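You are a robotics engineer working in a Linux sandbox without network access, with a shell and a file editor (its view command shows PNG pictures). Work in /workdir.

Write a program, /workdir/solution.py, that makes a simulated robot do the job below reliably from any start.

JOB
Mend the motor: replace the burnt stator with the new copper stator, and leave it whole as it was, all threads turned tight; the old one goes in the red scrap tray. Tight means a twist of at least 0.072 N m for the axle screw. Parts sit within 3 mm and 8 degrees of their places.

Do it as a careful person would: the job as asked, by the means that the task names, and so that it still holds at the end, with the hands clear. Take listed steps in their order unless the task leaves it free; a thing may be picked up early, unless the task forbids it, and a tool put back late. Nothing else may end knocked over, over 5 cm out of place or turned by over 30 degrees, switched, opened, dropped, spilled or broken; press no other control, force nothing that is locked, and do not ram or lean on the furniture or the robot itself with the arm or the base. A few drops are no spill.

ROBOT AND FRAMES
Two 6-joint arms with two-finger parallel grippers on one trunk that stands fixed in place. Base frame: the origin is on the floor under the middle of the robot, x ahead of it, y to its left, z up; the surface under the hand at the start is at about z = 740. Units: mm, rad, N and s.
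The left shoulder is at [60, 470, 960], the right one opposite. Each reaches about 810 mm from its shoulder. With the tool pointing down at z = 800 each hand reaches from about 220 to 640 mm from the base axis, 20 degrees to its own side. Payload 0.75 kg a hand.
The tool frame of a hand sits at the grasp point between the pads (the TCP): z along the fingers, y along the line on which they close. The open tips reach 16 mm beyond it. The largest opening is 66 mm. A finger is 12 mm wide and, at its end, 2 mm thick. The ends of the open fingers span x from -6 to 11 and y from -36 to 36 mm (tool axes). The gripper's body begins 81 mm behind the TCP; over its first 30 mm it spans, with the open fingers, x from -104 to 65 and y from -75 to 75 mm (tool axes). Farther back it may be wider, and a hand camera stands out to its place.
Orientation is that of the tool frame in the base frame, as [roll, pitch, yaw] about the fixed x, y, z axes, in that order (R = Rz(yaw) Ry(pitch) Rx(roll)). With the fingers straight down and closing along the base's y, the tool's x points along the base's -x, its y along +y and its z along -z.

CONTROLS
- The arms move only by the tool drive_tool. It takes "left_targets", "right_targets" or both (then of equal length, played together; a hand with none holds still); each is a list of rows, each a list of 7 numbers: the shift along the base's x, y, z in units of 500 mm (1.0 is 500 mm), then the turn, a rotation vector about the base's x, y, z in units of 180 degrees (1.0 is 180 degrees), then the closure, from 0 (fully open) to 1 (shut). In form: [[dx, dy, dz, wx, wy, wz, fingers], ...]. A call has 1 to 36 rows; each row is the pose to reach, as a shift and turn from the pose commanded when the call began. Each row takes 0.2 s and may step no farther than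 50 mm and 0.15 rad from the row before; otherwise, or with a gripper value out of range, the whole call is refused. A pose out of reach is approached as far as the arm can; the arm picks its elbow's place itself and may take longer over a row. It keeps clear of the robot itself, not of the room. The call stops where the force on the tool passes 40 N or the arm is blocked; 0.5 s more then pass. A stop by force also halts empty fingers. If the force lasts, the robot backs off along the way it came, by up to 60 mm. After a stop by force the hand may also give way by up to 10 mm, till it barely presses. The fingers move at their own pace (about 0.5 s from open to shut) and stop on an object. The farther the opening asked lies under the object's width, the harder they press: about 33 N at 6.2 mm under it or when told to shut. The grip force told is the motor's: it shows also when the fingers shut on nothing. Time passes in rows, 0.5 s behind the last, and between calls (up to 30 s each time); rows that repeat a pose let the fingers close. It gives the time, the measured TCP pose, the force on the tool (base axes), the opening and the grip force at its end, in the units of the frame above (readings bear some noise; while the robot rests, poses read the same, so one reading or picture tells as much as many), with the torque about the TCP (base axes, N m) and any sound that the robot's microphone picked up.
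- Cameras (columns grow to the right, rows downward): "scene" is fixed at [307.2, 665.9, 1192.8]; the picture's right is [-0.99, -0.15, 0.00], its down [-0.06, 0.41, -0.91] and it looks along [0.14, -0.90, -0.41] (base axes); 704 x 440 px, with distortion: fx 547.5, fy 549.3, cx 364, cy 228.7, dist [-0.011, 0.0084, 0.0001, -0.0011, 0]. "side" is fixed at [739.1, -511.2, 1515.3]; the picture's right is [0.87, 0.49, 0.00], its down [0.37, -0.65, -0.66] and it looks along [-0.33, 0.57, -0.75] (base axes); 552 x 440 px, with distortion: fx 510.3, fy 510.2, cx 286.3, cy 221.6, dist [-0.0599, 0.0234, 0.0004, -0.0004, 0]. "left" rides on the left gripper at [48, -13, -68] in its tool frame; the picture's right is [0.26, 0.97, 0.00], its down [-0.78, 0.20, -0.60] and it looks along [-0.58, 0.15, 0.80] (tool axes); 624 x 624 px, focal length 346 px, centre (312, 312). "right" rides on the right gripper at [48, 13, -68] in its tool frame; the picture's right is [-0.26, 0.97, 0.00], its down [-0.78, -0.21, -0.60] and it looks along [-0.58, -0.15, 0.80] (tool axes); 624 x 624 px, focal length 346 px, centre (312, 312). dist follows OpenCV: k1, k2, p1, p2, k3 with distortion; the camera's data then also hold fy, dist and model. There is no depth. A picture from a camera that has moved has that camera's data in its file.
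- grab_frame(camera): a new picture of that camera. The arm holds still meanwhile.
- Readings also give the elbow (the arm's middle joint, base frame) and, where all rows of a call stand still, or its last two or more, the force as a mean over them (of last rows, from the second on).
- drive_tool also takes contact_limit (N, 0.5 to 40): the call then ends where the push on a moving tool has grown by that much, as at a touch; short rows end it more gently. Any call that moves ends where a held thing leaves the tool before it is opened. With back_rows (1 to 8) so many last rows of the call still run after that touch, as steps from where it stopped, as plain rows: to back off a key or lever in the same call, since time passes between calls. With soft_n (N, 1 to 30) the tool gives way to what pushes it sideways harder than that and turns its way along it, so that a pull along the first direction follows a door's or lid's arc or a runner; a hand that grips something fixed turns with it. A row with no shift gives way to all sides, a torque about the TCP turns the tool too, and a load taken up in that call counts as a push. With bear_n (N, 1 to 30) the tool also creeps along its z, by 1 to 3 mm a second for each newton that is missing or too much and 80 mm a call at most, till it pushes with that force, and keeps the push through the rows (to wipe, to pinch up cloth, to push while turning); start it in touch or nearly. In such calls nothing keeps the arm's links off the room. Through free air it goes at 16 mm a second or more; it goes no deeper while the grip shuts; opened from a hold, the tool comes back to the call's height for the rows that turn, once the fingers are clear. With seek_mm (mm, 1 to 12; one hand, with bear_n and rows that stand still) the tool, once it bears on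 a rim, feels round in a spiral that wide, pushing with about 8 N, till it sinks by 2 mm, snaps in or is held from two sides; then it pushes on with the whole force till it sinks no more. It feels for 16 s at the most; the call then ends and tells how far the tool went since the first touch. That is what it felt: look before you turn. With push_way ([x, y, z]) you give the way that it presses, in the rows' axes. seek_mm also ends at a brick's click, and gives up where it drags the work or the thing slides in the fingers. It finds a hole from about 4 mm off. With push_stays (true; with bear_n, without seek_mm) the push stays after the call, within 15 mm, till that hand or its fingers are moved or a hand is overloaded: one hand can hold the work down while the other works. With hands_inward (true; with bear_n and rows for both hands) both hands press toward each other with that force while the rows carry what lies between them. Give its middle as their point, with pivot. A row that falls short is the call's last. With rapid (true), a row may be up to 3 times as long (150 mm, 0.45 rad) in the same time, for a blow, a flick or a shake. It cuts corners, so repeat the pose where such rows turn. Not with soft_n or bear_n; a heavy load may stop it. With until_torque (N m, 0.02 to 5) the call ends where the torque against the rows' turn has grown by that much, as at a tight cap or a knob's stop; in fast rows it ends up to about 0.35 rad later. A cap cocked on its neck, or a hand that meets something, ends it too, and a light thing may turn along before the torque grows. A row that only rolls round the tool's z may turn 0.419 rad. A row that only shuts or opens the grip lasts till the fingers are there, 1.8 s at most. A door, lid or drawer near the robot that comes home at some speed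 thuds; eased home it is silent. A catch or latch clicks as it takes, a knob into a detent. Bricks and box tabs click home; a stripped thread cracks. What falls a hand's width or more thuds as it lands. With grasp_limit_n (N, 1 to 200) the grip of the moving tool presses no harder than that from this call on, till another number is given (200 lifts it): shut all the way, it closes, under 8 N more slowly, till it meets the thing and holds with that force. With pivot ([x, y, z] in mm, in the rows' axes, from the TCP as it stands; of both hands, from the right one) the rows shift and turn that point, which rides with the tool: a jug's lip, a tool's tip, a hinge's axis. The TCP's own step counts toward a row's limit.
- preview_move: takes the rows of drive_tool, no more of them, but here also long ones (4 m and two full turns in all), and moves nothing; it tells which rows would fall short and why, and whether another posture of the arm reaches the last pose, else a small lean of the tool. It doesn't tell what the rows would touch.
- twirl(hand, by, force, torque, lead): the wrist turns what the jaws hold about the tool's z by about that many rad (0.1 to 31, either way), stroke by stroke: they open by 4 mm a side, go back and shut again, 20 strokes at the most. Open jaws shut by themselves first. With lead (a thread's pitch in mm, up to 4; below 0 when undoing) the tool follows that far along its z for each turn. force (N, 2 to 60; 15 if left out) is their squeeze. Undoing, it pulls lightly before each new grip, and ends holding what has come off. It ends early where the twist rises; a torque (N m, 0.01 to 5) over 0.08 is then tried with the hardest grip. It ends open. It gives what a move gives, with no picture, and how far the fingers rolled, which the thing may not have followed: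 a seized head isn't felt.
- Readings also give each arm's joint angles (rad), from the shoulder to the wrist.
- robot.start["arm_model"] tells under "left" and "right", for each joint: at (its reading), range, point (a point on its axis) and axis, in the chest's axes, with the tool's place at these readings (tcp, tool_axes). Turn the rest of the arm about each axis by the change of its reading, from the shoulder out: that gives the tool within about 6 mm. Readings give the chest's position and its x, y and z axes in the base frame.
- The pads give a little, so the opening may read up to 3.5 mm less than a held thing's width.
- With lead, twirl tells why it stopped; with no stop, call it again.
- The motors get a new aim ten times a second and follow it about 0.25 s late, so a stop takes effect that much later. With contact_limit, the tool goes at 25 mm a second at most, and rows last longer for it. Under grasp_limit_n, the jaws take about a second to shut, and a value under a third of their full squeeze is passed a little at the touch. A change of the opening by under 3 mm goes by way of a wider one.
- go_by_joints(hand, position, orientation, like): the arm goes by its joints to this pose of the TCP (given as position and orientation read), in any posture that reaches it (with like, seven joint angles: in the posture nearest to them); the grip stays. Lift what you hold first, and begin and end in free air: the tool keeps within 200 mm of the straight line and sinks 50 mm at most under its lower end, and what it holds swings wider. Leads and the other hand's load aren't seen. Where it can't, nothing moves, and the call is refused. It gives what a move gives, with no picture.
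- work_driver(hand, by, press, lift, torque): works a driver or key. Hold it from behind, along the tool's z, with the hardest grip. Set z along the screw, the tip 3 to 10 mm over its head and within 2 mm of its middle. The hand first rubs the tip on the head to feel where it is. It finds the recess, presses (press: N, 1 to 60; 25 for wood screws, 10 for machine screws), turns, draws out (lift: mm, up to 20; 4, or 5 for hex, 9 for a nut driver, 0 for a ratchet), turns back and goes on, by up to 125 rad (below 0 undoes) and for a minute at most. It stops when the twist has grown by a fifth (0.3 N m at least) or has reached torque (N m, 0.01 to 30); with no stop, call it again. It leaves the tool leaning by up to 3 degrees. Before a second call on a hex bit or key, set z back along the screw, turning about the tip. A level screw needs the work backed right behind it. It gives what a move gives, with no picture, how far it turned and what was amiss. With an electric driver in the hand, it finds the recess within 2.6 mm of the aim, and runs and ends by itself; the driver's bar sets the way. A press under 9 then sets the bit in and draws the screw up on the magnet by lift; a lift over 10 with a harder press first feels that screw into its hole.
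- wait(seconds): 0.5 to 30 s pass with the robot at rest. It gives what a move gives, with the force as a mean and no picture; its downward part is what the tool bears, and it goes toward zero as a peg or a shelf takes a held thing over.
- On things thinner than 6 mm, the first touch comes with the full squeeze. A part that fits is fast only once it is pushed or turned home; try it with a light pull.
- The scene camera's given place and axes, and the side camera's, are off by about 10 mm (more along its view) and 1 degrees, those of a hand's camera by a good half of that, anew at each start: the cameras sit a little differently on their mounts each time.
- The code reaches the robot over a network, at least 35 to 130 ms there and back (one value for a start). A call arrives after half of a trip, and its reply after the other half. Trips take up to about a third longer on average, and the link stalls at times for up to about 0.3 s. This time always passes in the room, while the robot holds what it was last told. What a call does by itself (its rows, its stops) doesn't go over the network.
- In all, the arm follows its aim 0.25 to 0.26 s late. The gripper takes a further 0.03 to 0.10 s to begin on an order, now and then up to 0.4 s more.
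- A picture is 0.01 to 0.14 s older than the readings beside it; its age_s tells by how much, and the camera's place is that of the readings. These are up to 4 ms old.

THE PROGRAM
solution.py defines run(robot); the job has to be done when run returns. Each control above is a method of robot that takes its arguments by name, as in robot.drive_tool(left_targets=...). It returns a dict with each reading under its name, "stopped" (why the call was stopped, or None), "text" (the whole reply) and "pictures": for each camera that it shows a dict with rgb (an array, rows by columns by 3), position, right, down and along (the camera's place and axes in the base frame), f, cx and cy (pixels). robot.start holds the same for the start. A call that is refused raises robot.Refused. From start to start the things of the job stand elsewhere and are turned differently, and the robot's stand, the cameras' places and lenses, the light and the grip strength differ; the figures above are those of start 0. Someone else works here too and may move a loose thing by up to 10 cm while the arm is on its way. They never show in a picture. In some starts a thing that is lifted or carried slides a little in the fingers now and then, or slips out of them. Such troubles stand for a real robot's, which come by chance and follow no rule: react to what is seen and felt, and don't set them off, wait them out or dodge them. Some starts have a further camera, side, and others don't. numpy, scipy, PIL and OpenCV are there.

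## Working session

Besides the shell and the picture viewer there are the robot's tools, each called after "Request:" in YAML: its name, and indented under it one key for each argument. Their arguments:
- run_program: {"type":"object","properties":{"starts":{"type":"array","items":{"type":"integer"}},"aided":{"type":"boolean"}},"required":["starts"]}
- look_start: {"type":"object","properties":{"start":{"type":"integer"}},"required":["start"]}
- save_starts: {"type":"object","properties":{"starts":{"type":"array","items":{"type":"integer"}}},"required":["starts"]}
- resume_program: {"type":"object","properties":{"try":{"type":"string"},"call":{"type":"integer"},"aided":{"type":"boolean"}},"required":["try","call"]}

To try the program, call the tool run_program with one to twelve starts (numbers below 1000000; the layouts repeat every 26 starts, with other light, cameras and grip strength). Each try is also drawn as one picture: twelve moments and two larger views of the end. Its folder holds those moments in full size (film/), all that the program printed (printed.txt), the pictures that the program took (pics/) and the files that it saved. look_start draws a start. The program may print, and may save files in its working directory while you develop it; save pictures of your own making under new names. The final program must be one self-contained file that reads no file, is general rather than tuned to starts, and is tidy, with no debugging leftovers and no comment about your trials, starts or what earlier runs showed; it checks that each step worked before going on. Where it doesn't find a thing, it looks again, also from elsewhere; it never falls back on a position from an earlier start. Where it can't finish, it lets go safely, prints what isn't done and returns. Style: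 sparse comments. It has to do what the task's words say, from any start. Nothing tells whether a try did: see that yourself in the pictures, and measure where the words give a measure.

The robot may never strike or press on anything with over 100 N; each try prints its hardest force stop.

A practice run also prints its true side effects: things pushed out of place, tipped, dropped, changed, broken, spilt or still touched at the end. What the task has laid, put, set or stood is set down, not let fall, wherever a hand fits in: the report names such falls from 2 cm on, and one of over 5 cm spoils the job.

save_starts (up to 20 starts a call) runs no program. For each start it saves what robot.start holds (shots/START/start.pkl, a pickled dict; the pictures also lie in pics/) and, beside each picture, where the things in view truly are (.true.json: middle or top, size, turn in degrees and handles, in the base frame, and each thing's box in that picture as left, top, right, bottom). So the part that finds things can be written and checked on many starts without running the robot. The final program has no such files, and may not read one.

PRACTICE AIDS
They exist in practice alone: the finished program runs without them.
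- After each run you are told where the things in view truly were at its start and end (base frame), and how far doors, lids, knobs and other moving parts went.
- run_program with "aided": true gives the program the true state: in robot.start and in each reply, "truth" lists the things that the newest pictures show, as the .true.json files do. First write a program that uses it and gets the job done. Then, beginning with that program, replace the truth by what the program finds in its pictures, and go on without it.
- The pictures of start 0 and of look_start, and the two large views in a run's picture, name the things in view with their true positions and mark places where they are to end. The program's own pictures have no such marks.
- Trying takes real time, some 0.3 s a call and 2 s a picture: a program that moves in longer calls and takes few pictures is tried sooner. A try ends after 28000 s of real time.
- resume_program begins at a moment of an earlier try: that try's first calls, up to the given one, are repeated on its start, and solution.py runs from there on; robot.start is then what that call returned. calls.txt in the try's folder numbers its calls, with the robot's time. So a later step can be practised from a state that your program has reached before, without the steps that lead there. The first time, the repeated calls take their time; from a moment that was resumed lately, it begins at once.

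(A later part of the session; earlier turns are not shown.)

```bash
cd /workdir && cat src/e_bench.py src/f_hands.py
```

```text
def hand_points(arm, width):
    """Points on the hand and on what it holds, in tool axes, and the room that each should keep."""
    near = [[x, side * (width / 2 + y), TIP - d] for d in (0, 6, 13, 22, 32, 44, 58, 72, 86)
            for x in (-1.6 - .36 * d, 3, 8.1 + .2 * d) for y in (0, 2 + .44 * d) for side in (-1, 1)]
    if arm.load:
        near += list(arm.load.body() @ arm.held[0].T + arm.held[1])
    far = np.vstack([grid((18, 27, 0), 9) + [52, -13 * arm.side, -58], grid((85, 75, 0), 15) + [-24, 0, -81],
                     grid((0, 75, 0), 15) + [65, 0, -81], grid((0, 75, 0), 15) + [-135, 0, -111], ring(60, -200, 12)[0]])
    return np.vstack([near, far]), np.r_[np.zeros(len(near)), np.full(len(far), 8.)]


class Bench:
    """What stands on the table. Ground that never showed the table's colour counts as taken."""
    CELL, HALF = 4., (440, 640, 0)

    def __init__(self, parts, tray):
        self.parts, self.tray, self.driver = parts, tray, None
        self.cells = (grid(self.HALF, self.CELL) + [0, 0, TABLE]).reshape(int(2 * self.HALF[0] / self.CELL) + 1, -1, 3)
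        self.free = np.zeros(self.cells.shape[:2], bool)
        self.ground = self.inside = self.room = None

    def add(self, shot):
        p = shot.project(self.cells)
        table = cv2.erode(shot.coloured('table'), disc(2))
        self.free |= (sample(table, p) > .9) & shot.sees(p) & (unit(self.cells - shot.t)[..., 2] < -.4)
        cap = spot_driver(shot)
        self.driver = self.driver if cap is None else cap
        self.redraw()

    def redraw(self):
        """Small patches of taken ground are low things; large ones rise from their near edge, as the leaflet does."""
        known = np.min([self.beside(self.cells, solid) for solid in self.solids()], 0) < 8
        taken = (~self.free & ~known).astype(np.uint8)
        large = cv2.morphologyEx(taken, cv2.MORPH_OPEN, disc(int(70 / self.CELL)))
        self.inside = self.CELL * cv2.distanceTransform(large, cv2.DIST_L2, 5)
        rows = np.arange(len(large))[:, None]
        edge = np.maximum.accumulate(np.where(large, -1, rows))
        depth = cv2.dilate(self.CELL * (rows - edge) * (edge >= 0), np.ones((1, 31))) * large
        self.ground = TABLE + np.clip(1.4 * cv2.dilate(np.maximum(self.inside, depth), np.ones((1, 7))), 8 * taken, 265)
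        self.room = self.CELL * cv2.distanceTransform(self.free.astype(np.uint8), cv2.DIST_L2, 5)

    def rule_out(self, place, radius):
        self.free &= np.linalg.norm(self.cells[..., :2] - place[:2], axis=-1) > radius
        self.redraw()

    def cell(self, P):
        i = np.rint((P[..., :2] + self.HALF[:2]) / self.CELL).astype(int)
        return tuple(np.clip(i[..., k], 0, self.free.shape[k] - 1) for k in (0, 1))

    def on_table(self, place):
        return self.inside[self.cell(place)] < 11

    def solids(self, skip=()):
        """Upright prisms with rounded corners: middle, axes, half sizes, corner radius and top."""
        axle, square = np.zeros(3), np.eye(3)
        solids = [(axle, square, np.add(PLATE, 1), 0, 0), (axle, square, 0, *FLANGE), (axle, square, 0, 7, AXLE)]
        if self.driver is not None:
            solids += [(self.driver, square, 0, 78, 46), (self.driver, square, 0, 17, DRIVER)]
        if self.tray.t is not None:
            (a, b), R, t = self.tray.half, self.tray.R, self.tray.t
            solids.append((t, R, (a, b), 0, self.tray.floor))
            solids += [(t + side * R @ wall, R, half, 1.5, TABLE + self.tray.height) for side in (-1, 1)
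                       for wall, half in ((vec(a - 1.5, 0, 0), (0, b)), (vec(0, b - 1.5, 0), (a, 0)))]
        for part in self.parts:
            if part.t is not None and part not in skip:
                solids.append((part.t, square, 0, part.radius, part.t[2] + part.radius * np.sin(tilt(part.R))))
                if isinstance(part, Bell):
                    solids.append((part.t, square, 0, 9, part.t[2] + 18))
        return solids

    @staticmethod
    def beside(P, solid):
        middle, R, half, radius, _ = solid
        return np.linalg.norm(np.maximum(np.abs((P[..., :2] - middle[:2]) @ R[:2, :2]) - half, 0), axis=-1) - radius

    def floor(self, place):
        return max([TABLE] + [solid[4] for solid in self.solids(self.parts) if self.beside(place, solid) < 0])

    def gap(self, P, skip=()):
        gap = (P[..., 2] - self.ground[self.cell(P)]) * np.where(self.inside[self.cell(P)] > 6, .6, 1)
        for solid in self.solids(skip):
            side, over = self.beside(P, solid) - 2, P[..., 2] - solid[4]
            gap = np.minimum(gap, np.where((side > 0) & (over > 0), np.hypot(side, over), np.maximum(side, over)))
        return gap

    def clearance(self, arm, p, R, width, skip=()):
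        """The least room that the hand has at each of these poses."""
        points, room = hand_points(arm, width)
        return (self.gap(p[..., None, :] + points @ np.swapaxes(R, -1, -2), (*skip, arm.load)) - room).min(-1)

    def spots(self, part):
        """Places on the bare table for a part, with the room around it at each."""
        places = self.cells[::3, ::3]
        room = np.min([self.room[::3, ::3] + 4] + [self.beside(places, solid) for solid in self.solids((part,))], 0) - part.radius
        return places[room > 10], room[room > 10]


PAD = vec(3, 0, 10)
MARGIN = 14.
HOVER = 45.
CEILING = 280.
# Base x, y and yaw from which the right hand sees the table; the left hand's are their mirror images.
LOOKOUTS = ((300, -400, -.6), (300, -330, 0), (440, -330, -.3), (440, -230, 0), (300, -120, .3), (300, -10, 1))


def heading_of(R):
    return azimuth(np.cross(R[:, 1], UP))


class Hands:
    """Looking, moving, taking and setting down, with either arm."""

    def __init__(self, robot):
        state = dict(robot.start)
        self.right, self.left = Arm(robot, 'right', state), Arm(robot, 'left', state)
        self.bell, self.bearing, self.burnt, self.copper = Bell(), Bearing(), BurntStator(), NewStator(mounted=False)
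        self.tray = Tray()
        self.bench = Bench((self.bell, self.bearing, self.burnt, self.copper), self.tray)
        self.busy = None
        self.heading, self.lean = None, 0.

    def travel(self, arm, p, R):
        """Go to a pose, as low as clears what stands on the way."""
        if self.busy not in (None, arm):
            self.rest(self.busy)
        self.busy = arm
        if norm(p - arm.p) > 70:
            arm.sag, arm.landings = SAG, 0
        (p0, R0), q0, q1 = arm.pose, arm.q, arm.joints_for(arm.within_reach(p, R), R)
        q1[5] = np.clip(wrap(q1[5]), -ROLL, ROLL) if abs(q1[5]) > ROLL + .1 else q1[5]
        shares = np.linspace(0, 1, int(max(norm(p - p0) / 12, np.abs(q1 - q0).max() / .06)) + 2)
        turns = np.array([arm.place(q0 + s * (q1 - q0))[1] for s in shares])
        line = p0 + shares[:, None] * (p - p0)
        for height in np.r_[np.arange(min(p0[2], p[2]), CEILING, 8), CEILING]:
            path = np.array([arm.within_reach(np.r_[a[:2], max(a[2], height)], Q) for a, Q in zip(line, turns)])
            if self.bench.clearance(arm, path, turns, arm.width).min() > MARGIN:
                break
        free = path[0][2] < p0[2] + 2 or arm.move(path[0], R0, step=20)
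        free = free and arm.play(arm.lead(arm.follow(list(zip(path, turns))[::-2][::-1][1:] or [(path[-1], R)])))
        free = free and (path[-1][2] < p[2] + 2 or arm.move(arm.within_reach(p, R), R, step=20))
        if not free:
            raise Trouble(f'the {arm.hand} hand was stopped on its way')
        if not arm.in_step:
            arm.jump(arm.joints_for(arm.within_reach(p, R), R))

    def rest(self, arm):
        self.travel(arm, *arm.to_site(vec(300, 400 * arm.side, 1020), facing(0)))
        self.busy = None

    def look(self, arm):
        """A picture; what the hand holds is measured in it, then masked."""
        shot = arm.look()
        if arm.load:
            part = arm.load
            arm.carry_along()
            part.measured = not part.vague and self.measure_load(arm, shot)
            cover(shot, part.body() * 1.05 @ part.R.T + part.t)
        return shot

    def measure_load(self, arm, shot):
        part, axes = arm.load, arm.R
        fit = part.fit(shot, part.R, part.t, (7, .4, 9), (.02, .46, .2), axes)
        if not fit:
            return False
        turn = between(fit.R[:, 2], part.R[:, 2])
        if norm(turn) < .06:
            fit = part.fit(shot, rot(turn) @ fit.R, fit.t, (1, .4, 1), (.008, .008, .05), axes) or fit
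        part.R, part.t = fit.R, fit.t
        arm.hold(part)
        return True

    def look_at(self, arm, place, height, back=0., turn=0.):
        R = facing(arm.outward(place) + turn)
        p = arm.within_reach(place + height * UP + back * R[:, 0], R)
        while p[2] < CEILING and self.bench.clearance(arm, p, R, OPEN) < MARGIN:
            p = arm.within_reach(p + 8 * UP, R)
        self.travel(arm, p, R)
        if not arm.load and arm.width < OPEN - 3:
            arm.grip(OPEN)
        return self.look(arm)

    def best_find(self, thing, shots):
        fits = [fit for shot in shots for fit in thing.search(shot) if self.bench.on_table(fit.t)]
        fits = [fit for fit in fits if not thing.vague or self.bench.gap(fit.t, (thing,)) > 0]
        return max(fits, key=Fit.score, default=None)

    def sight(self, thing, shot, shift=8.):
        """Measure a thing anew; tells how far it is from where it was thought to be."""
        fit = thing.fit(shot, thing.R, thing.t, (shift, shift, .5 if thing.vague else 4), (.015, .015, .55))
        if not fit:
            raise Lost(thing)
        moved = norm((fit.t - thing.t)[:2])
        thing.R, thing.t = levelled(fit.R) if tilt(fit.R) < .1 else fit.R, fit.t
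        return moved

    def anchor(self, arm, shot):
        """Put the site where this picture shows the motor's base."""
        fit = fit_outline(shot.greyness(), base_outline, np.eye(3), np.zeros(3), [2, 2, .01, .002, .002, .01], (9, 6, 4, 2.5, 1.5, 1.5))
        if fit.share > .6 and fit.count > 25:
            arm.shift_site(fit.t)
            arm.place_camera(shot)
            if arm.load:
                arm.carry_along()

    def nearer_arm(self, place):
        return self.right if self.right.slack(place, facing(self.right.outward(place), .4)) > 0 else self.left

    def hunt(self, thing):
        """Look for a thing round its last place, then all over the table."""
        def shots():
            if last is not None:
                arm = self.busy or self.nearer_arm(last)
                for height, back, turn in ((120, 30, 0), (170, 90, 0), (170, 30, 1.2), (170, 30, -1.2)):
                    yield self.look_at(arm, last * [1, 1, 0], height, back, turn)
            for arm in (self.right, self.left):
                for x, y, yaw in LOOKOUTS:
                    self.travel(arm, *arm.to_site(vec(x, -y * arm.side, 1000), facing(-yaw * arm.side)))
                    yield self.look(arm)

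        last = thing.t
        for shot in shots():
            seated = isinstance(thing, Part) and thing.search_axle(shot)
            fit = seated or self.best_find(thing, [shot])
            if fit:
                thing.R, thing.t = fit.R, fit.t
                self.bench.add(shot)
                if thing.vague and not seated:
                    thing.t = shot.drop(shot.project(thing.t), self.bench.floor(thing.t) + thing.height)
                elif isinstance(thing, Part) and not thing.vague:
                    self.inspect(thing)
                return
        raise Trouble(f"can't find the {thing.name}")

    def inspect(self, part):
        """Tilt shows best at a slant, so look from two sides."""
        arm, finds = self.nearer_arm(part.t), []
        for turn in (0, -1.1, 1.1):
            shot = self.look_at(arm, part.t, 65, 40, turn)
            fit = part.fit(shot, levelled(part.R), part.t, (14, 14, 9), part.doubt)
            if fit:
                slant = np.arccos(unit(shot.t - fit.t) @ fit.R[:, 2])
                finds.append((min(slant, .6) + fit.share, fit))
                if len(finds) > 1 or (slant > .45 and fit.share > .85):
                    break
        if not finds:
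            raise Lost(part)
        fit, part.inspected = max(finds, key=lambda find: find[0])[1], True
        part.R, part.t = levelled(fit.R) if tilt(fit.R) < .1 else fit.R, fit.t

    def costs(self, arm, p, R, width, skip=()):
        """How awkward it is to work at these places with the tool's axes R; infinite where it can't be done."""
        p = np.atleast_2d(p)
        aside = np.abs(wrap(np.array([arm.outward(a) for a in p]) - heading_of(R)))
        slack = np.minimum(arm.slack(p, R), arm.slack(p + 25 * UP, R))
        costs = np.where((slack > 6) & (aside < 2.6), np.maximum(14 - slack, 0) * .03, np.inf)
        costs += .3 * (abs(wrap(heading_of(R) - self.heading)) if arm is self.right and self.heading is not None else aside)
        able = np.isfinite(costs)
        if able.any():
            at, above = (self.bench.clearance(arm, p[able] + rise * UP, R, width, skip) for rise in (0, 10))
            costs[able] += np.where(at > -3, .15 * np.maximum(10 - above, 0), np.inf)
        return costs

    @staticmethod
    def grasp(part, yaw, lean):
        R = part.R @ facing(yaw, lean)
        return part.t - part.depth * part.R[:, 2] - R @ PAD, R

    def best_grasp(self, arm, part):
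        """Cost, yaw and lean of the easiest grasp; the yaws put the pads on a stator's teeth."""
        return min((4 * abs(lean) + self.costs(arm, *self.grasp(part, yaw, lean), part.opening, (part,))[0], yaw, lean)
                   for lean in np.arange(self.lean * (arm is self.right), .65, .1) for yaw in np.arange(12) * np.pi / 6)

    def take(self, arm, part):
        cost, yaw, lean = self.best_grasp(arm, part)
        if cost == np.inf:
            raise Trouble(f"the {arm.hand} hand can't get at the {part.name}")
        mounted = part.mounted
        arm.grip(part.opening)
        p, R = self.grasp(part, yaw, lean)
        self.travel(arm, p + HOVER * part.R[:, 2], R)
        for rise, side in ((24, 3.), (0, 1.), (None, 0)):
            shot = arm.look()
            if part.on_axle:
                self.anchor(arm, shot)
            if not (mounted and part.vague) and self.sight(part, shot) > (5 if rise is None else 12):
                raise Lost(part, 'has been moved')
            if rise is not None:
                p, R = self.grasp(part, yaw, lean)
                arm.land(p + rise * part.R[:, 2], R, side, 1.5 * side, 6, 12 * part.R[:, 2], worst=9)
        if norm(arm.p - p) > 5:
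            raise Trouble(f"the fingers don't get round the {part.name}")
        arm.grip(0)
        if abs(arm.width - part.width) > 2.5:
            raise Lost(part, "isn't in the grip as it should be")
        arm.hold(part)
        arm.held[1][1] = 0
        self.lift(arm, mounted)

    def lift(self, arm, mounted):
        part, (p, R) = arm.load, arm.pose
        under = FLANGE[0] + part.radius + 6 - norm(part.t[:2])
        clear = max(AXLE + 10 + part.height - part.t[2], 20) if part.on_axle else 20
        if mounted:
            for rise in (8, 14, 19):
                arm.move(p + rise * UP, R, step=4)
                if arm.p[2] > p[2] + 6.5:
                    break
            else:
                arm.move(p, R, step=4)
                self.release(arm)
                part.R, part.t = levelled(part.R), part.seat * UP
                raise Stuck(f"the {part.name} doesn't come up")
        elif under > 0 and part.t[2] < FLANGE[1]:
            p = p + under * unit(part.t * [1, 1, 0]) + 2 * UP
            arm.move(p, R, step=3)
        arm.move(arm.within_reach(p + clear * UP, R), R, step=6)

    def release(self, arm):
        arm.relax()
        part = arm.let_go()
        arm.grip(part.opening)
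        p, R = arm.pose
        arm.move(arm.within_reach(p + HOVER * UP, R), R, step=12)

    def best_set_down(self, arm, places, costs):
        """Cost, place and tool axes of the easiest way to stand the load on one of the places."""
        order = np.argsort(costs)
        flat = rot(between(arm.R @ arm.held[0][:, 2], UP)) @ arm.R
        best = np.inf, None, None
        for base in [spin(-heading_of(flat)) @ flat] + [facing(0, lean) for lean in np.arange(0, .65, .1)]:
            tipped = tilt(base @ arm.held[0])
            for yaw in np.arange(12) * np.pi / 6 if tipped < .32 else ():
                R, extra = spin(yaw) @ base, 5 * tipped
                able = order[(arm.slack(self.standing(arm, places[order], R), R) > 6) & (costs[order] + extra < best[0])][:40]
                if len(able):
                    total = costs[able] + extra + self.costs(arm, self.standing(arm, places[able], R), R, arm.load.opening)
                    if total.min() < best[0]:
                        best = total.min(), places[able[total.argmin()]], R
        return best

    @staticmethod
    def standing(arm, place, R):
        """The tool's position at which its load just touches the ground at place."""
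        body = (arm.load.body() @ arm.held[0].T + arm.held[1]) @ R.T
        return place - np.r_[body[:, :2].mean(0), body[:, 2].min()]

    def set_down(self, arm, place, R):
        p = self.standing(arm, place, R)
        arm.land(p + 10 * UP, R, 3, 3, 2)
        for depth in (7, 13, 19):
            arm.move(p - depth * UP, R, step=4)
            if arm.p[2] - p[2] > 3.5 - depth:
                break
        if arm.p[2] - p[2] > 4.5:
            arm.move(p + 30 * UP, R, step=10)
            return False
        part = arm.load
        self.release(arm)
        part.R, part.t = levelled(part.R), np.r_[part.t[:2], place[2] + part.height]
        return True

    def park(self, arm, taker):
        """Stand the load on the bare table, where the arm taker can take it straight from above."""
        part = arm.load
        for _ in range(5):
            arm.carry_along()
            places, room = self.bench.spots(part)
            costs = np.linalg.norm(places[:, :2] - part.t[:2], axis=1) / 200 + np.maximum(40 - room, 0) / 25
            costs += np.clip(16 - taker.slack(places + 20 * UP, DOWN), 0, None) / 12
            for other in self.bench.parts:
                if other is not part and other.t is not None and not other.mounted:
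                    costs += np.maximum((140 if other is self.copper else 90) - np.linalg.norm(places - other.t, axis=1), 0) / 40
            cost, place, R = self.best_set_down(arm, places, costs)
            if cost == np.inf:
                break
            self.travel(arm, self.standing(arm, place, R) + 40 * UP, R)
            shot = self.look(arm)
            if shot.share('table', place + grid((part.radius + 4,) * 2 + (0,), 4), unseen=1.) > .85 and self.set_down(arm, place, R):
                return self.sight(part, arm.look())
            self.bench.rule_out(place, 30)
        raise Trouble(f'no place to put the {part.name}')
```

```bash
cd /workdir && cat src/g_job.py main.py; ls runs/056_start145 runs/056_start145/film
```

```text
# The screw stands this far along the tool's x, so that its head lies well on the pads.
PINCH = 1.5
# A cross recess that follows a stroke of either angle looks least like itself.
LONG_STROKE, SHORT_STROKE = 1.75 * np.pi, .75 * np.pi
TRIES = 6


class Job(Hands):
    def __init__(self, robot):
        super().__init__(robot)
        self.washer, self.screw = Washer(), Screw()

    def survey(self):
        """Find the motor, calibrate each arm on it, and map the table."""
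        right, left = self.right, self.left
        left.jump(left.joints_for(*left.to_site(vec(300, 400, 1020), facing(0))))
        shots = []
        for x, y, yaw in LOOKOUTS:
            p, R = right.to_site(vec(x, y, 1000), facing(yaw))
            right.move(p, R) if right.in_step else right.jump(right.joints_for(p, R))
            shots.append(right.look())
        self.busy = right
        fits = [fit for fit in (spot_motor(shot, np.arange(-1.5, 1.6, .1)) for shot in shots) if fit]
        if not fits:
            raise Trouble("can't find the motor")
        best = max(fits, key=lambda fit: fit.count)
        right.shift_site(best.t * [1, 1, 0])
        right.site = right.site[0] @ spin(azimuth(best.R[:, 0])), right.site[1]
        self.calibrate(right, shots, ((70, 190, -.6, .1), (100, 175, -.2, .3), (25, 180, -1.2, 0), (10, 120, -.6, 0)))
        left.site, left_shots = right.site, []
        for x, y, yaw in LOOKOUTS[1::3]:
            self.travel(left, *left.to_site(vec(x, -y, 1000), facing(-yaw)))
            left_shots.append(left.look())
        self.calibrate(left, left_shots, ((300, 215, 0, .35), (220, 190, .5, .35), (170, 170, -.4, .3), (130, 140, 0, .4)))
        for thing in (self.tray, self.copper):
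            fit = self.best_find(thing, shots + left_shots)
            if fit:
                thing.R, thing.t = fit.R, fit.t
        self.bench.redraw()
        self.lean = tilt(right.leaned(90 * UP, DOWN, 32))
        self.heading = heading_of(self.grasp(self.burnt, self.best_grasp(right, self.burnt)[1], 0)[1])

    def level(self):
        """The bell, seen from close by, gives the site's exact height."""
        arm, bell = self.right, self.bell
        self.travel(arm, (SCREW + 28) * UP, facing(self.heading, self.lean))
        shot = arm.look()
        for _ in range(2):
            self.sight(bell, shot)
            arm.shift_site((bell.t[2] - bell.seat) * UP)
            arm.place_camera(shot)
            self.anchor(arm, shot)
            bell.t, bell.home = bell.seat * UP, bell.R

    def calibrate(self, arm, shots, stances):
        def use(shot):
            arm.place_camera(shot)
            fit = spot_motor(shot, (-.1, 0, .1))
            if fit and norm(fit.t[:2]) < (30 if arm.views else 90):
                arm.calibrate(shot, fit)

        def chart():
            for shot in shots if arm.views else ():
                arm.place_camera(shot)
                self.bench.add(shot)

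        for shot in shots:
            use(shot)
        if arm is self.right:
            chart()
        for back, height, turn, lean in stances:
            outward = arm.outward(np.zeros(3))
            R = facing(outward + turn, lean)
            p = arm.within_reach(height * UP - back * spin(outward)[:, 0], R)
            while p[2] < CEILING and self.bench.clearance(arm, p, R, OPEN) < 1.5 * MARGIN:
                p = arm.within_reach(p + 8 * UP, R)
            self.travel(arm, p, R)
            shots.append(arm.look())
            use(shots[-1])
        if len(arm.views) < 2 or np.abs(arm.offsets).max() > .16:
            arm.views, arm.offsets = [], np.zeros(6)
            raise Trouble(f"the {arm.hand} hand doesn't see the motor well enough")
        chart()

    def over_screw(self, roll):
        """Bring the open fingers over the screw with the wrist at roll; gives a picture if the screw shows in it."""
        arm = self.right
        arm.grip(26)
        near = self.busy is arm and norm(arm.p[:2]) < 8 and arm.p[2] < SCREW + 25 and tilt(arm.R) < .1
        if not (near and arm.in_step):
            R = arm.leaned((SCREW + 28) * UP, levelled(arm.R) if near else facing(arm.outward(np.zeros(3)) - roll), 8)
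            self.travel(arm, (SCREW + 28) * UP, R)
            arm.jump(arm.joints_for((SCREW + 21) * UP, R))
        arm.roll(roll)
        shot = arm.look()
        self.anchor(arm, shot)
        # It stands in the axle's hole or, failing that, on its rim.
        fit = (self.screw.fit(shot, np.eye(3), (SCREW + 4) * UP, (.3, .3, 6), (.01, .01, 0))
               or self.screw.fit(shot, np.eye(3), (SCREW + 9) * UP, (3, 3, 1), (.01, .01, 0)))
        if fit:
            self.screw.t = fit.t
            return shot

    def pinch(self):
        """Shut the fingers on the screw's head, with their tips just over the washer."""
        arm = self.right
        R = arm.leaned((SCREW + 21) * UP, levelled(arm.R), 8)
        tips = WASHER + 1.6 + .6 * np.clip(self.screw.t[2] - SCREW - 1.5, 0, 2.5)
        p = np.r_[self.screw.t[:2], tips] - R @ [PINCH, 0, TIP]
        if norm((arm.p - p)[:2]) > 1.2 or abs(arm.p[2] - p[2]) > .9:
            arm.land(p + .5 * UP, R, 1.2, .9, 6, 8 * UP)
        if norm((arm.p - p)[:2]) > 2.5 or not -1.2 < arm.p[2] - p[2] < 2.2:
            return False
        arm.grip(0)
        return 6.5 < arm.width < 10

    def undo_screw(self, strokes=8):
        for _ in range(2 * strokes + 4):
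            if not self.over_screw(ROLL):
                raise Trouble("can't see the screw")
            strokes -= self.pinch() and self.right.twist(-ROLL)
            if not strokes:
                return
        raise Trouble("the screw doesn't come out")

    def tighten(self):
        """Run the screw in, then go on in short strokes till its head twice fails to follow the hardest grip."""
        arm, before, whole, stalls, strokes = self.right, None, False, 0, 7
        if arm.load or not (self.washer.mounted or self.washer.on_axle and self.over_screw(-ROLL)):
            self.put_on(self.washer)
        for _ in range(24):
            shot = self.over_screw(-ROLL)
            if not shot:
                raise Lost(self.washer, "doesn't hold the screw over the axle")
            rise, recess = self.screw.t[2] - SCREW, self.screw.recess(shot)
            if before is not None:
                stalls = stalls + (1 if whole else .5) if likeness(recess, before) > .72 else 0
            if stalls > 1 and rise < 3:
                return
            before = None
            if self.pinch():
                whole = arm.twist((LONG_STROKE if strokes > 0 else SHORT_STROKE) - ROLL)
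                strokes = strokes - (rise < 7) if whole or rise > 3 else 0
                before = recess if arm.q[5] > 1.8 - ROLL else None
        raise Trouble("the screw doesn't get tight")

    def take_off(self, part):
        arm = self.right
        if arm.load is not part:
            if self.bench.floor(part.t) < 0:
                return
            try:
                self.take(arm, part)
            except Stuck:
                if part is self.bell:
                    self.undo_screw(3)
                raise
        self.park(arm, arm)

    def scrap(self):
        part, tray = self.burnt, self.tray
        for _ in range(6):
            if tray.t is None:
                self.hunt(tray)
            arm = next((arm for arm in (self.right, self.left) if arm.load is part), None)
            if arm is None:
                arm = self.right if part.on_axle else self.arm_for(part, self.nearer_arm(tray.t))
                if tray.holds(part.t) and not (part.fell and self.best_grasp(arm, part)[0] < 2):
                    return
                self.take(arm, part)
            places = tray.places(part.radius + 6)
            cost, place, R = self.best_set_down(arm, places, np.linalg.norm(places - tray.t, axis=1) / 40)
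            if cost == np.inf:
                self.park(arm, self.left if arm is self.right else self.right)
                self.take(self.left if arm is self.right else self.right, part)
                continue
            self.travel(arm, self.standing(arm, place, R) + 75 * UP, R)
            if self.sight(tray, self.look(arm), 20) < 6:
                self.travel(arm, self.standing(arm, place, R) + 45 * UP, R)
                if self.set_down(arm, place, R):
                    self.sight(part, arm.look())
        raise Trouble("the burnt stator isn't in the tray")

    def arm_for(self, part, wanted):
        return min((self.right, self.left), key=lambda arm: self.best_grasp(arm, part)[0] + (arm is not wanted))

    def seat_pose(self, part):
        """Cost and tool axes with which the right hand best holds its load upright on the axle, turned as it was."""
        arm, options = self.right, []
        for turn in np.arange(0, 6.2, part.period or np.pi / 6):
            R = spin(turn) @ part.home @ arm.held[0].T
            p = part.seat * UP - R @ arm.held[1]
            able = part.measured and arm.slack(p + 60 * UP, R) > 0 and tilt(R) < max(.2, self.lean + .1)
            cost = self.costs(arm, p, R, part.opening, self.bench.parts)[0] if able else np.inf
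            options.append((cost + (part is self.bell and turn > 0), R))
        return min(options, key=lambda option: option[0])

    def fetch(self, part):
        """Get a part into the right hand so that it can go on the axle, by way of the table if need be."""
        right = self.right
        for _ in range(4):
            if part not in (right.load, self.left.load):
                if part.t is None:
                    self.hunt(part)
                elif part is self.copper and not part.inspected:
                    self.inspect(part)
                self.take(self.arm_for(part, right), part)
            arm = right if right.load is part else self.left
            self.look(arm)
            if arm is right and self.seat_pose(part)[0] < np.inf:
                return
            self.park(arm, right)
        raise Trouble(f"can't get a good hold of the {part.name}")

    def line_up(self, part, aim):
        """Hold a part just over where it enters, true by the pictures; gives the tool's pose with the part seated."""
        arm = self.right
        for _ in range(3):
            cost, R = self.seat_pose(part)
            if cost == np.inf:
                raise Trouble(f"the {part.name} doesn't lie true in the fingers")
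            arm.land(aim + (part.seat + part.entry + 4) * UP - R @ arm.held[1], R, .6, 2, worst=9)
            self.anchor(arm, self.look(arm))
            foot = part.t - part.height * part.R[:, 2] - aim
            if norm(foot[:2]) < .7 and tilt(part.R) < .04:
                break
        return aim + part.seat * UP - R @ arm.held[1], R

    def put_on(self, part):
        arm = self.right
        if part.mounted and arm.load is not part and not part.fell:
            return
        self.fetch(part)
        R = self.seat_pose(part)[1]
        self.travel(arm, (AXLE + part.height + 18) * UP - R @ arm.held[1], R)
        self.anchor(arm, self.look(arm))
        for aim in np.vstack([np.zeros((3, 3)), ring(.6, 0, 4)[0]]):
            p, R = self.line_up(part, aim)
            if arm.lower(p, R):
                self.anchor(arm, self.look(arm))
                if part.mounted:
                    break
            arm.move(p + (part.entry + 14) * UP, R, step=6)
        else:
            raise Trouble(f"the {part.name} doesn't go on the axle")
        self.release(arm)
        shot = arm.look()
        self.anchor(arm, shot)
        fit = part.fit(shot, levelled(part.R), part.seat * UP, (.5, .5, 6), (.015, .015, .2))
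        if not fit or fit.t[2] > part.seat + 2.8:
            raise Lost(part, "doesn't sit on the axle")
        part.R, part.t = levelled(fit.R), part.seat * UP

    def recover(self):
        arm = self.busy
        if arm:
            if not arm.load:
                arm.relax()
                arm.grip(min(OPEN, arm.width + 14))
            p, R = arm.pose
            if p[2] < 130:
                arm.move(arm.within_reach(p + 45 * UP, R), R, step=10)

    def attempt(self, step, *args):
        lost = None
        for count in range(TRIES):
            try:
                if count:
                    self.recover()
                if lost:
                    self.hunt(lost)
                lost = None
                return step(*args)
            except Trouble as trouble:
                if count == TRIES - 1:
                    raise
                print(f'{trouble}; trying again')
                lost = getattr(trouble, 'thing', lost)

    def steps(self):
        return [('look over the table', self.survey), ('measure the motor', self.level), ('undo the screw', self.undo_screw),
                ('take off the rotor bell', self.take_off, self.bell), ('take off the bearing', self.take_off, self.bearing),
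                ('put the burnt stator in the tray', self.scrap), ('put on the copper stator', self.put_on, self.copper),
                ('put on the bearing', self.put_on, self.bearing), ('put on the rotor bell', self.put_on, self.bell),
                ('turn the screw tight', self.tighten)]

    def withdraw(self):
        arm = self.busy
        if arm:
            if arm.load:
                self.park(arm, arm)
            self.recover()
            self.rest(arm)


def run(robot):
    job = Job(robot)
    steps = job.steps()
    try:
        while steps:
            job.attempt(*steps[0][1:])
            steps.pop(0)
    except Exception as trouble:
        print(f'Gave up: {trouble}. Not done: ' + '; '.join(step[0] for step in steps) + '.')
    try:
        job.attempt(job.withdraw)
    except Exception as trouble:
        print(f'The hands are not clear: {trouble}.')
runs/056_start145:
calls.txt
film
film.png
log.pkl
out.txt
pics
printed.txt
solution.py
state_0.pkl
state_1.pkl
state_2.pkl
state_3.pkl
state_4.pkl
state_5.pkl
state_6.pkl
state_7.pkl
trace.pkl

runs/056_start145/film:
00_0s.png
01_26s.png
02_47s.png
03_77s.png
04_105s.png
05_127s.png
06_163s.png
07_193s.png
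08_241s.png
09_300s.png
10_353s.png
11_415s.png
```

```bash
cd /workdir && cat src/d_things.py; cat dev/ld.py; cat dev/sheet.py
```

```text
# Sizes of the motor, from the top of its plate.
TABLE = -10.
PLATE = (45.1, 60.1)
FLANGE = (24.5, 25.)
AXLE = 61.
WASHER = 67.
SCREW = 71.3
DRIVER = 152.


def base_outline(eye):
    return joined(unhidden(frame(*PLATE, -1.2), eye, 26.5, 18, 60), near_side(ring(FLANGE[0], 23.2), eye))


def motor_outline(eye):
    return unhidden(joined(base_outline(eye), far_side(ring(24.45, 57.7), eye)), eye, 10, 58, SCREW)


def spot_motor(shot, yaws):
    """The best fit of the whole motor to any blue patch of the bell's size that has the table around it."""
    best = None
    for top, area, _ in shot.blobs('blue', 56):
        if 900 < area < 3600 and shot.share('table', top * [1, 1, 0] + ring(105, TABLE)[0]) > .4:
            guesses = [(*best_shift(shot, motor_outline, spin(yaw), top * [1, 1, 0], grid((12, 12, 0), 2)), yaw) for yaw in yaws]
            for t, _, yaw in sorted(guesses, key=lambda g: -g[1])[:3]:
                fit = fit_outline(shot.greyness(), motor_outline, spin(yaw), t, [20, 20, 20, .1, .1, .1], (10, 7, 5, 3, 2, 1.5, 1.5))
                if fit.share > .6 and fit.count > (best.count if best else 100):
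                    best = fit
    return best


def spot_driver(shot):
    """The place of a yellow cap that has a dark handle under it."""
    for cap, area, _ in shot.blobs('yellow', DRIVER - 10):
        handle = cap - np.outer(np.arange(18, 56, 3), UP)
        if 300 < area < 1100 and shot.share('dark', handle) + shot.share('yellow', handle) > .6:
            return cap


def coverage(shot, tint, areas, R, places):
    """For each place of a thing, how much more of its first areas than of its second ones is tinted."""
    shares = []
    for P in areas:
        p = shot.project(places[:, None] + P @ R.T)
        seen = shot.sees(p)
        shares.append((sample(tint, p) * seen).sum(1) / np.maximum(seen.sum(1), .6 * len(P)))
    return shares[0] - shares[1]


class Thing:
    """Something of known shape and colour. Its frame (R, t) has its origin in the middle of its top."""
    period, vague = 0., False
    least_match, least_share = .3, .5

    def __init__(self):
        self.R, self.t = np.eye(3), None

    def prepare(self, shot, t):
        """The picture to fit edges in, and how much each of its pixels has the thing's colour."""
        return shot, cv2.GaussianBlur(shot.coloured(self.colour), (0, 0), 1.5)

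    def fit(self, shot, R, t, shift, turn, axes=np.eye(3)):
        """The pose that the picture shows within about shift and turn (along these axes) of R, t; None if it isn't there."""
        shot, tint = self.prepare(shot, t)
        areas, shift, turn = self.areas((shot.t - t) @ R), vec(*shift), vec(*turn)
        sight = rot(between(UP, unit(t - shot.t))) * [1, 1, 2.5]

        def places(middle, count, step):
            P = middle + grid((count * step,) * 3, step) @ sight.T
            return P[(np.abs((P - t) @ axes) <= shift + 1.5 * step).all(1) | (P == middle).all(1)]

        def best(turns, places):
            scores = [coverage(shot, tint, areas, Q, places) for Q in turns]
            i, k = np.unravel_index(np.argmax(scores), np.shape(scores))
            return turns[i], places[k], scores[i][k]

        spins = [R @ spin(a) for a in np.unique(np.arange(-4, 5) * self.period / 9) if abs(a) <= turn[2]]
        turns = [rot(axes @ w) @ S for w in grid(turn * [1, 1, 0], .15) if norm(w) <= turn.max() for S in spins]
        R1, t1, _ = best(spins, places(t, 5, self.step))
        for step in (self.step / 2, self.step / 3):
            R1, t1, _ = best(turns, t1 + grid((step, step, 0), step) @ sight.T)
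            R1, t1, _ = best([R1], places(t1, 3, step))
        both = np.kron(np.eye(2), axes)
        prior = both @ np.diag(1 / np.r_[shift, turn[:2], turn[2] if self.period else .001] ** 2) @ both.T
        reaches = np.maximum(self.step * shot.f[0] / norm(t - shot.t) * vec(1, .7, .5, .35, 0, 0), (3, 2.5, 2, 2, 1.5, 1.5))
        starts = [(R, t)] + [(R1, t1 + depth * (t1 - shot.t)) for depth in (0, -.03, .03)]
        fit = max((fit_outline(shot, self.outline, *start, prior, reaches, (R, t)) for start in starts), key=lambda f: f.count)
        fit.match = coverage(shot, tint, areas, fit.R, fit.t[None])[0]
        return fit if fit.match > self.least_match and fit.share > self.least_share else None


class Tray(Thing):
    name, colour = 'scrap tray', 'red'
    half, height, floor = (65., 50.), 32., TABLE + 4
    period, step = np.pi, 5.
    least_match = .6

    def outline(self, eye, grow=0.):
        a, b = np.add(self.half, grow)
        return joined(far_side(frame(a, b, 0, 16), eye), near_side(frame(a, b, -self.height, 16), eye))

    def areas(self, eye):
        return self.outline(eye, -7)[0], self.outline(eye, 7)[0]

    def places(self, inset):
        """Places on its floor that keep this far from its walls."""
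        return grid((*np.subtract(self.half, 3 + inset), 0), 4) @ self.R.T + np.r_[self.t[:2], self.floor]

    def holds(self, place):
        return (np.abs((place - self.t) @ self.R)[:2] < self.half).all() and place[2] < self.t[2] + 10

    def search(self, shot):
        for t, area, hull in shot.blobs(self.colour, TABLE + self.height / 2, 4):
            if 7000 < area < 30000:
                for quarter in (0, 90):
                    R = spin(np.radians(cv2.minAreaRect(hull)[2] + quarter))
                    fit = self.fit(shot, R, np.r_[t[:2], TABLE + self.height], (25, 25, 3), (.02, .02, .3))
                    if fit:
                        yield fit


class Part(Thing):
    """A part of the motor. Its top sits at seat; going on, it first touches entry higher. It is gripped depth below its top."""
    doubt = .46, .46, 1

    def __init__(self, mounted=True):
        self.R, self.t = np.eye(3), vec(0, 0, self.seat) if mounted else None
        self.home = np.eye(3)
        self.inspected = self.measured = self.fell = False

    def body(self):
        """Points round its top and its foot, in its own frame."""
        return np.vstack([ring(self.radius, z, 16)[0] for z in (0, -self.height)])

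    @property
    def mounted(self):
        return self.on_axle and norm(self.t - [0, 0, self.seat]) < 3 and tilt(self.R) < .1

    @property
    def on_axle(self):
        """Seated, or perched anywhere over the flange."""
        return self.t is not None and norm(self.t[:2]) < FLANGE[0]

    def search(self, shot, top=None):
        """Fits to all patches of the right colour and size, with the top at this height or as on the table."""
        top = top or TABLE + 5 + self.height
        for t, area, _ in shot.blobs(self.colour, top - self.patch_depth, 4):
            if self.patch[0] < area < self.patch[1]:
                fit = self.fit(shot, levelled(self.R), np.r_[t[:2], top], (self.radius / 2, self.radius / 2, 7), self.doubt)
                if fit:
                    yield fit

    def search_axle(self, shot):
        fits = [fit for top in self.seat + np.arange(0, self.entry + 5, 10) for fit in self.search(shot, top)]
        return max((fit for fit in fits if norm(fit.t[:2]) < FLANGE[0]), key=Fit.score, default=None)


class Stator(Part):
    radius, height, seat, entry, depth, width, opening = 20., 17., 42., 36., 7., 39.6, 56.
    period, step, patch, patch_depth = np.pi / 6, 2., (550, 2600), 2.
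    sides = repeated(joined(segment((11, -1.87, -.55), (17, -3.16, -.55)), segment((17, 3.16, -.55), (11, 1.87, -.55))), 12)
    ends = repeated(segment((19, -2.5, -.6), (19, 2.5, -.6)), 12)
    windings = around([[r, y * r / 17, -1] for r in (11, 14, 17) for y in (-2, 0, 2)], 12)
    slots = around([[13, 0, -1], [17, 0, -1]] @ spin(np.pi / 12).T, 12)


class NewStator(Stator):
    name, colour = 'copper stator', 'copper'
    step, least_match, least_share = 1.5, .2, .55

    def prepare(self, shot, t):
        """Closing the dark lines between the wires leaves the edges of the windings."""
        size = int(np.clip(.5 * shot.f[0] / norm(t - shot.t) + .5, 1, 3))
        shot = shot.redrawn(cv2.morphologyEx(shot.image, cv2.MORPH_CLOSE, disc(size)))
        orange = cv2.GaussianBlur(np.minimum(shot.image[..., 0] - shot.image[..., 2], 2.5 * (shot.image[..., 1] - shot.image[..., 2])), (0, 0), 1)
        return shot, np.clip(orange / 110, 0, 1)

    def outline(self, eye):
        return joined(ring(7.8, 0, 30), ring(4.33, 0, 18), self.sides, self.ends)

    def areas(self, eye):
        return self.windings, np.vstack([self.slots, ring(21.5, -1, 24)[0], ring(6.3, 0, 18)[0]])


class BurntStator(Stator):
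    name, colour = 'burnt stator', 'black'
    patch_depth, least_match, doubt, vague = 6., .52, (.02, .02, .01), True

    def prepare(self, shot, t):
        return shot.redrawn(60 * np.log(shot.image + 8)), super().prepare(shot, t)[1]

    def outline(self, eye, grow=0.):
        return joined(far_side(ring(19.8 + grow, -1.5), eye), near_side(ring(19.8 + grow, -15.5), eye))

    def areas(self, eye):
        return self.windings, self.outline(eye, 3)[0]

    def search_axle(self, shot):
        """The bare flange is evenly dark; this stator on it shows twelve slots."""
        t = self.seat * UP
        p = shot.project(t + ring(15, -1, 96)[0] + grid((2, 2, 0), 1)[:, None])
        value = sample(shot.image.max(2), p)
        light, dark = np.log(value + 8), (value < 82) & shot.sees(p)
        steps = np.clip(light - np.roll(light, 4, 1), -.3, .3) * (dark & np.roll(dark, 4, 1))
        if np.abs(np.fft.rfft(steps)[:, 12]).max() / 48 > .08:
            return Fit(self.home, t, 1., 0, None)


class Bearing(Part):
    name, colour = 'bearing', 'red'
    radius, height, seat, entry, depth, width, opening = 11., 11., 53., 19., 3., 20.4, 36.
    step, patch, patch_depth = 1., (130, 420), 0.

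    def outline(self, eye):
        return joined(far_side(ring(11.08, -.54, 40), eye), near_side(ring(11.08, -10.32, 40), eye),
                      ring(8.8, -.23, 36), ring(6.24, -.23, 30), ring(4.41, 0, 20))

    def areas(self, eye):
        return ring(7.5, -.2, 30)[0], np.vstack([ring(10, 0, 20)[0], ring(5, 0, 20)[0]])


class Bell(Part):
    """The rotor bell; the washer and the loose screw ride on it."""
    name, colour = 'rotor bell', 'blue'
    radius, height, seat, entry, depth, width, opening = 24.3, 32., 58., 16., 12., 48.2, OPEN
    period, step, patch, patch_depth = np.pi / 3, 2., (1000, 3600), 2.
    holes = repeated((ring(4.66, 0, 12)[0] + [0, 15, 0], ring(4.66, 0, 12)[1]), 6)

    def in_view(self, edge, eye):
        return unhidden(unhidden(edge, eye, 10, 0, 9), eye, 6, 9, 19)

    def outline(self, eye):
        return joined(self.in_view(joined(far_side(ring(24.3, 0), eye), near_side(self.holes, eye)), eye),
                      near_side(ring(24.5, -9.3, 48), eye), near_side(ring(24.5, -32.6, 48), eye))

    def areas(self, eye):
        face = np.vstack([ring(21.8, 0, 36)[0], around([[12, 0, 0], [15, 0, 0], [18, 0, 0]], 6)])
        holes = around([[0, 12.5, 0], [0, 17, 0], [2.3, 14.8, 0], [-2.3, 14.8, 0]], 6)
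        return (self.in_view((face, face), eye)[0],
                np.vstack([self.in_view((holes, holes), eye)[0], far_side(ring(26.5, 0, 36), eye)[0], ring(6, 9, 8)[0]]))


class Washer(Part):
    """The brass washer with the loose screw in it; handled only if it hasn't stayed in its place on the bell."""
    name, colour = 'washer', 'brass'
    radius, height, seat, entry, depth, width, opening = 8.5, 9., WASHER, 10., 1.5, 16.5, 34.
    step, patch, patch_depth = 1., (120, 400), 1.
    least_match, least_share = .45, .45

    def prepare(self, shot, t):
        brass = (shot.image[..., 0] - shot.image[..., 2]) / (shot.image.sum(2) + 30)
        return shot.redrawn(np.dstack([400 * np.clip(brass, 0, .25)] * 2)), np.clip(brass / .15, 0, 1)

    def outline(self, eye):
        return ring(8.83, -.5, 48)

    def areas(self, eye):
        return ring(7.2, 0, 36)[0], ring(10.5, 0, 36)[0]


class Screw(Thing):
    """The head of the axle screw, grey on the brass washer."""
    name, step, least_share = 'screw', .5, .35

    def prepare(self, shot, t):
        return shot.greyness(), np.clip((shot.greyness().image[..., 0] - 90) / 75, 0, 1)

    def outline(self, eye, grow=0.):
        return joined(far_side(ring(4.45 + grow, -.8, 32), eye), near_side(ring(4.62 + grow, -3.2, 32), eye))

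    def areas(self, eye):
        return np.vstack([self.outline(eye, -grow)[0] for grow in (.6, 1.5)]), self.outline(eye, .8)[0]

    def recess(self, shot):
        """The fine detail of the head's top as seen from straight above, at 10 px a mm."""
        P = (grid((35, 35, 0), 1) / 10 + self.t).reshape(71, 71, 3)
        top = sample(shot.image.mean(2), shot.project(P))
        return cv2.GaussianBlur(top, (0, 0), 2) - cv2.GaussianBlur(top, (0, 0), 3)


def likeness(a, b):
    return float(cv2.matchTemplate(a, b[15:-15, 15:-15], cv2.TM_CCOEFF_NORMED).max())
exec(open('/workdir/dev/common.py').read())
import types
def state(run,i):
    m=types.ModuleType('<run_path>'); m.__dict__.update(globals()); sys.modules['<run_path>']=m
    return pickle.load(open(rundir(run)+'/state_%d.pkl'%i,'rb'))[3]
exec(open('/workdir/dev/common.py').read())
# sheet.py run cols size cx,cy,half indices/tags
L=log(sys.argv[1]);cols=int(sys.argv[2]);size=int(sys.argv[3]);cx,cy,half=map(int,sys.argv[4].split(','))
idx=[]
for a in sys.argv[5:]:
    if a.lstrip('-').isdigit(): idx.append(int(a))
    elif a[0]=='#': idx+=[i for i,d in enumerate(L) if d['n']==int(a[1:])]
    elif ':' in a: idx+=list(range(len(L)))[slice(*[int(v) if v else None for v in a.split(':')])]
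    else: idx+=[i for i,d in enumerate(L) if a in d['tag']]
sheet([crop(shot_of(L[i]),(cx,cy),half,size,L[i].get('marks',()),'%d #%s %s'%(i,L[i].get('n'),L[i]['tag'])) for i in idx or range(len(L))],cols)
```

```bash
cd /workdir && python3 dev/sheet.py 056_start145 2 624 312,312,312 '#266' '#268' '#274' '#276' ; cat dev/common.py | head -60; ls shots | head -40
```

```text
import glob,pickle,sys,json,os
import numpy as np
for f in sorted(glob.glob('/workdir/src/*.py')): exec(compile(open(f).read(),f,'exec'))
np.set_printoptions(precision=2,suppress=True,linewidth=190)
def start(n): return pickle.load(open('/workdir/shots/%d/start.pkl'%n,'rb'))
def chain(n,hand='right'):
    d=start(n); return Chain(d['arm_model'][hand],np.array(d['chest position']))
def truth(n):
    t={}
    for f in glob.glob('/workdir/shots/%d/pics/*.true.json'%n):
        for x in json.load(open(f))['things']: t[x['name']]=x
    return t
def rundir(run):
    if run=='-': return sorted(glob.glob('/workdir/runs/*'))[-1]
    g=glob.glob('/workdir/runs/'+run) or glob.glob('/workdir/runs/'+run+'*'); return sorted(g)[0]
def log(run):
    d=rundir(run); L=pickle.load(open(d+'/log.pkl','rb'))
    F=sorted((f for f in glob.glob(d+'/pics/*.png') if not os.path.basename(f).startswith('000') and 'scene' not in f),key=lambda f:int(os.path.basename(f).split('_')[0]))
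    if L and 'rgb' not in L[0]:
        for e,f in zip(L[::-1],F[::-1]): e['file']=f
        if len(F)!=len(L): print('pictures',len(F),'log',len(L))
    return L
def shot_of(d):
    if 'rgb' in d:
        s=Shot(dict(rgb=d['rgb'],f=345.6,cx=312,cy=312),d['R'],d['t'],white_balance(d)); s.covered=np.unpackbits(d['covered']).reshape(624,624); return s
    j=json.load(open(d['file'][:-4]+'.json'))
    s=Shot(dict(rgb=cv2.imread(d['file'])[...,::-1],f=j['f'],cx=j['cx'],cy=j['cy']),d['R'],d['t'],d['balance']); cover_fingers(s,*d['pose'],d['w']); s.q=d['q']; return s
def nice(s,gamma=.7): return (255*(np.clip(s.image,0,255)/255.)**gamma).astype(np.uint8)
def crop(s,c,half,size=300,marks=(),text=''):
    x0,y0=np.asarray(c)-half; k=size/(2*half); M=np.array([[k,0,-x0*k],[0,k,-y0*k]])
    im=cv2.warpAffine(nice(s),M,(size,size),flags=cv2.INTER_CUBIC)
    for u in marks: cv2.circle(im,tuple(np.round((u-[x0,y0])*k).astype(int).tolist()),1 if size>=400 else 0,(0,255,0),-1)
    cv2.putText(im,text,(3,14),0,.45,(255,255,0),1); return im
def sheet(ims,cols,name='/workdir/m.png'):
    ims=list(ims)
    while len(ims)%cols: ims.append(ims[0]*0)
    cv2.imwrite(name,np.vstack([np.hstack(ims[i:i+cols]) for i in range(0,len(ims),cols)])[...,::-1])
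def rel(d,name):
    m=np.array(d['motor'] if 'motor' in d else d['truth']['rotor bell'][0])*[1,1,0]+[0,0,750]; return np.array(d['truth'][name][0])-m
0
1
10
11
12
13
14
15
16
17
18
19
2
20
21
22
23
24
25
3
4
5
6
7
8
9
```

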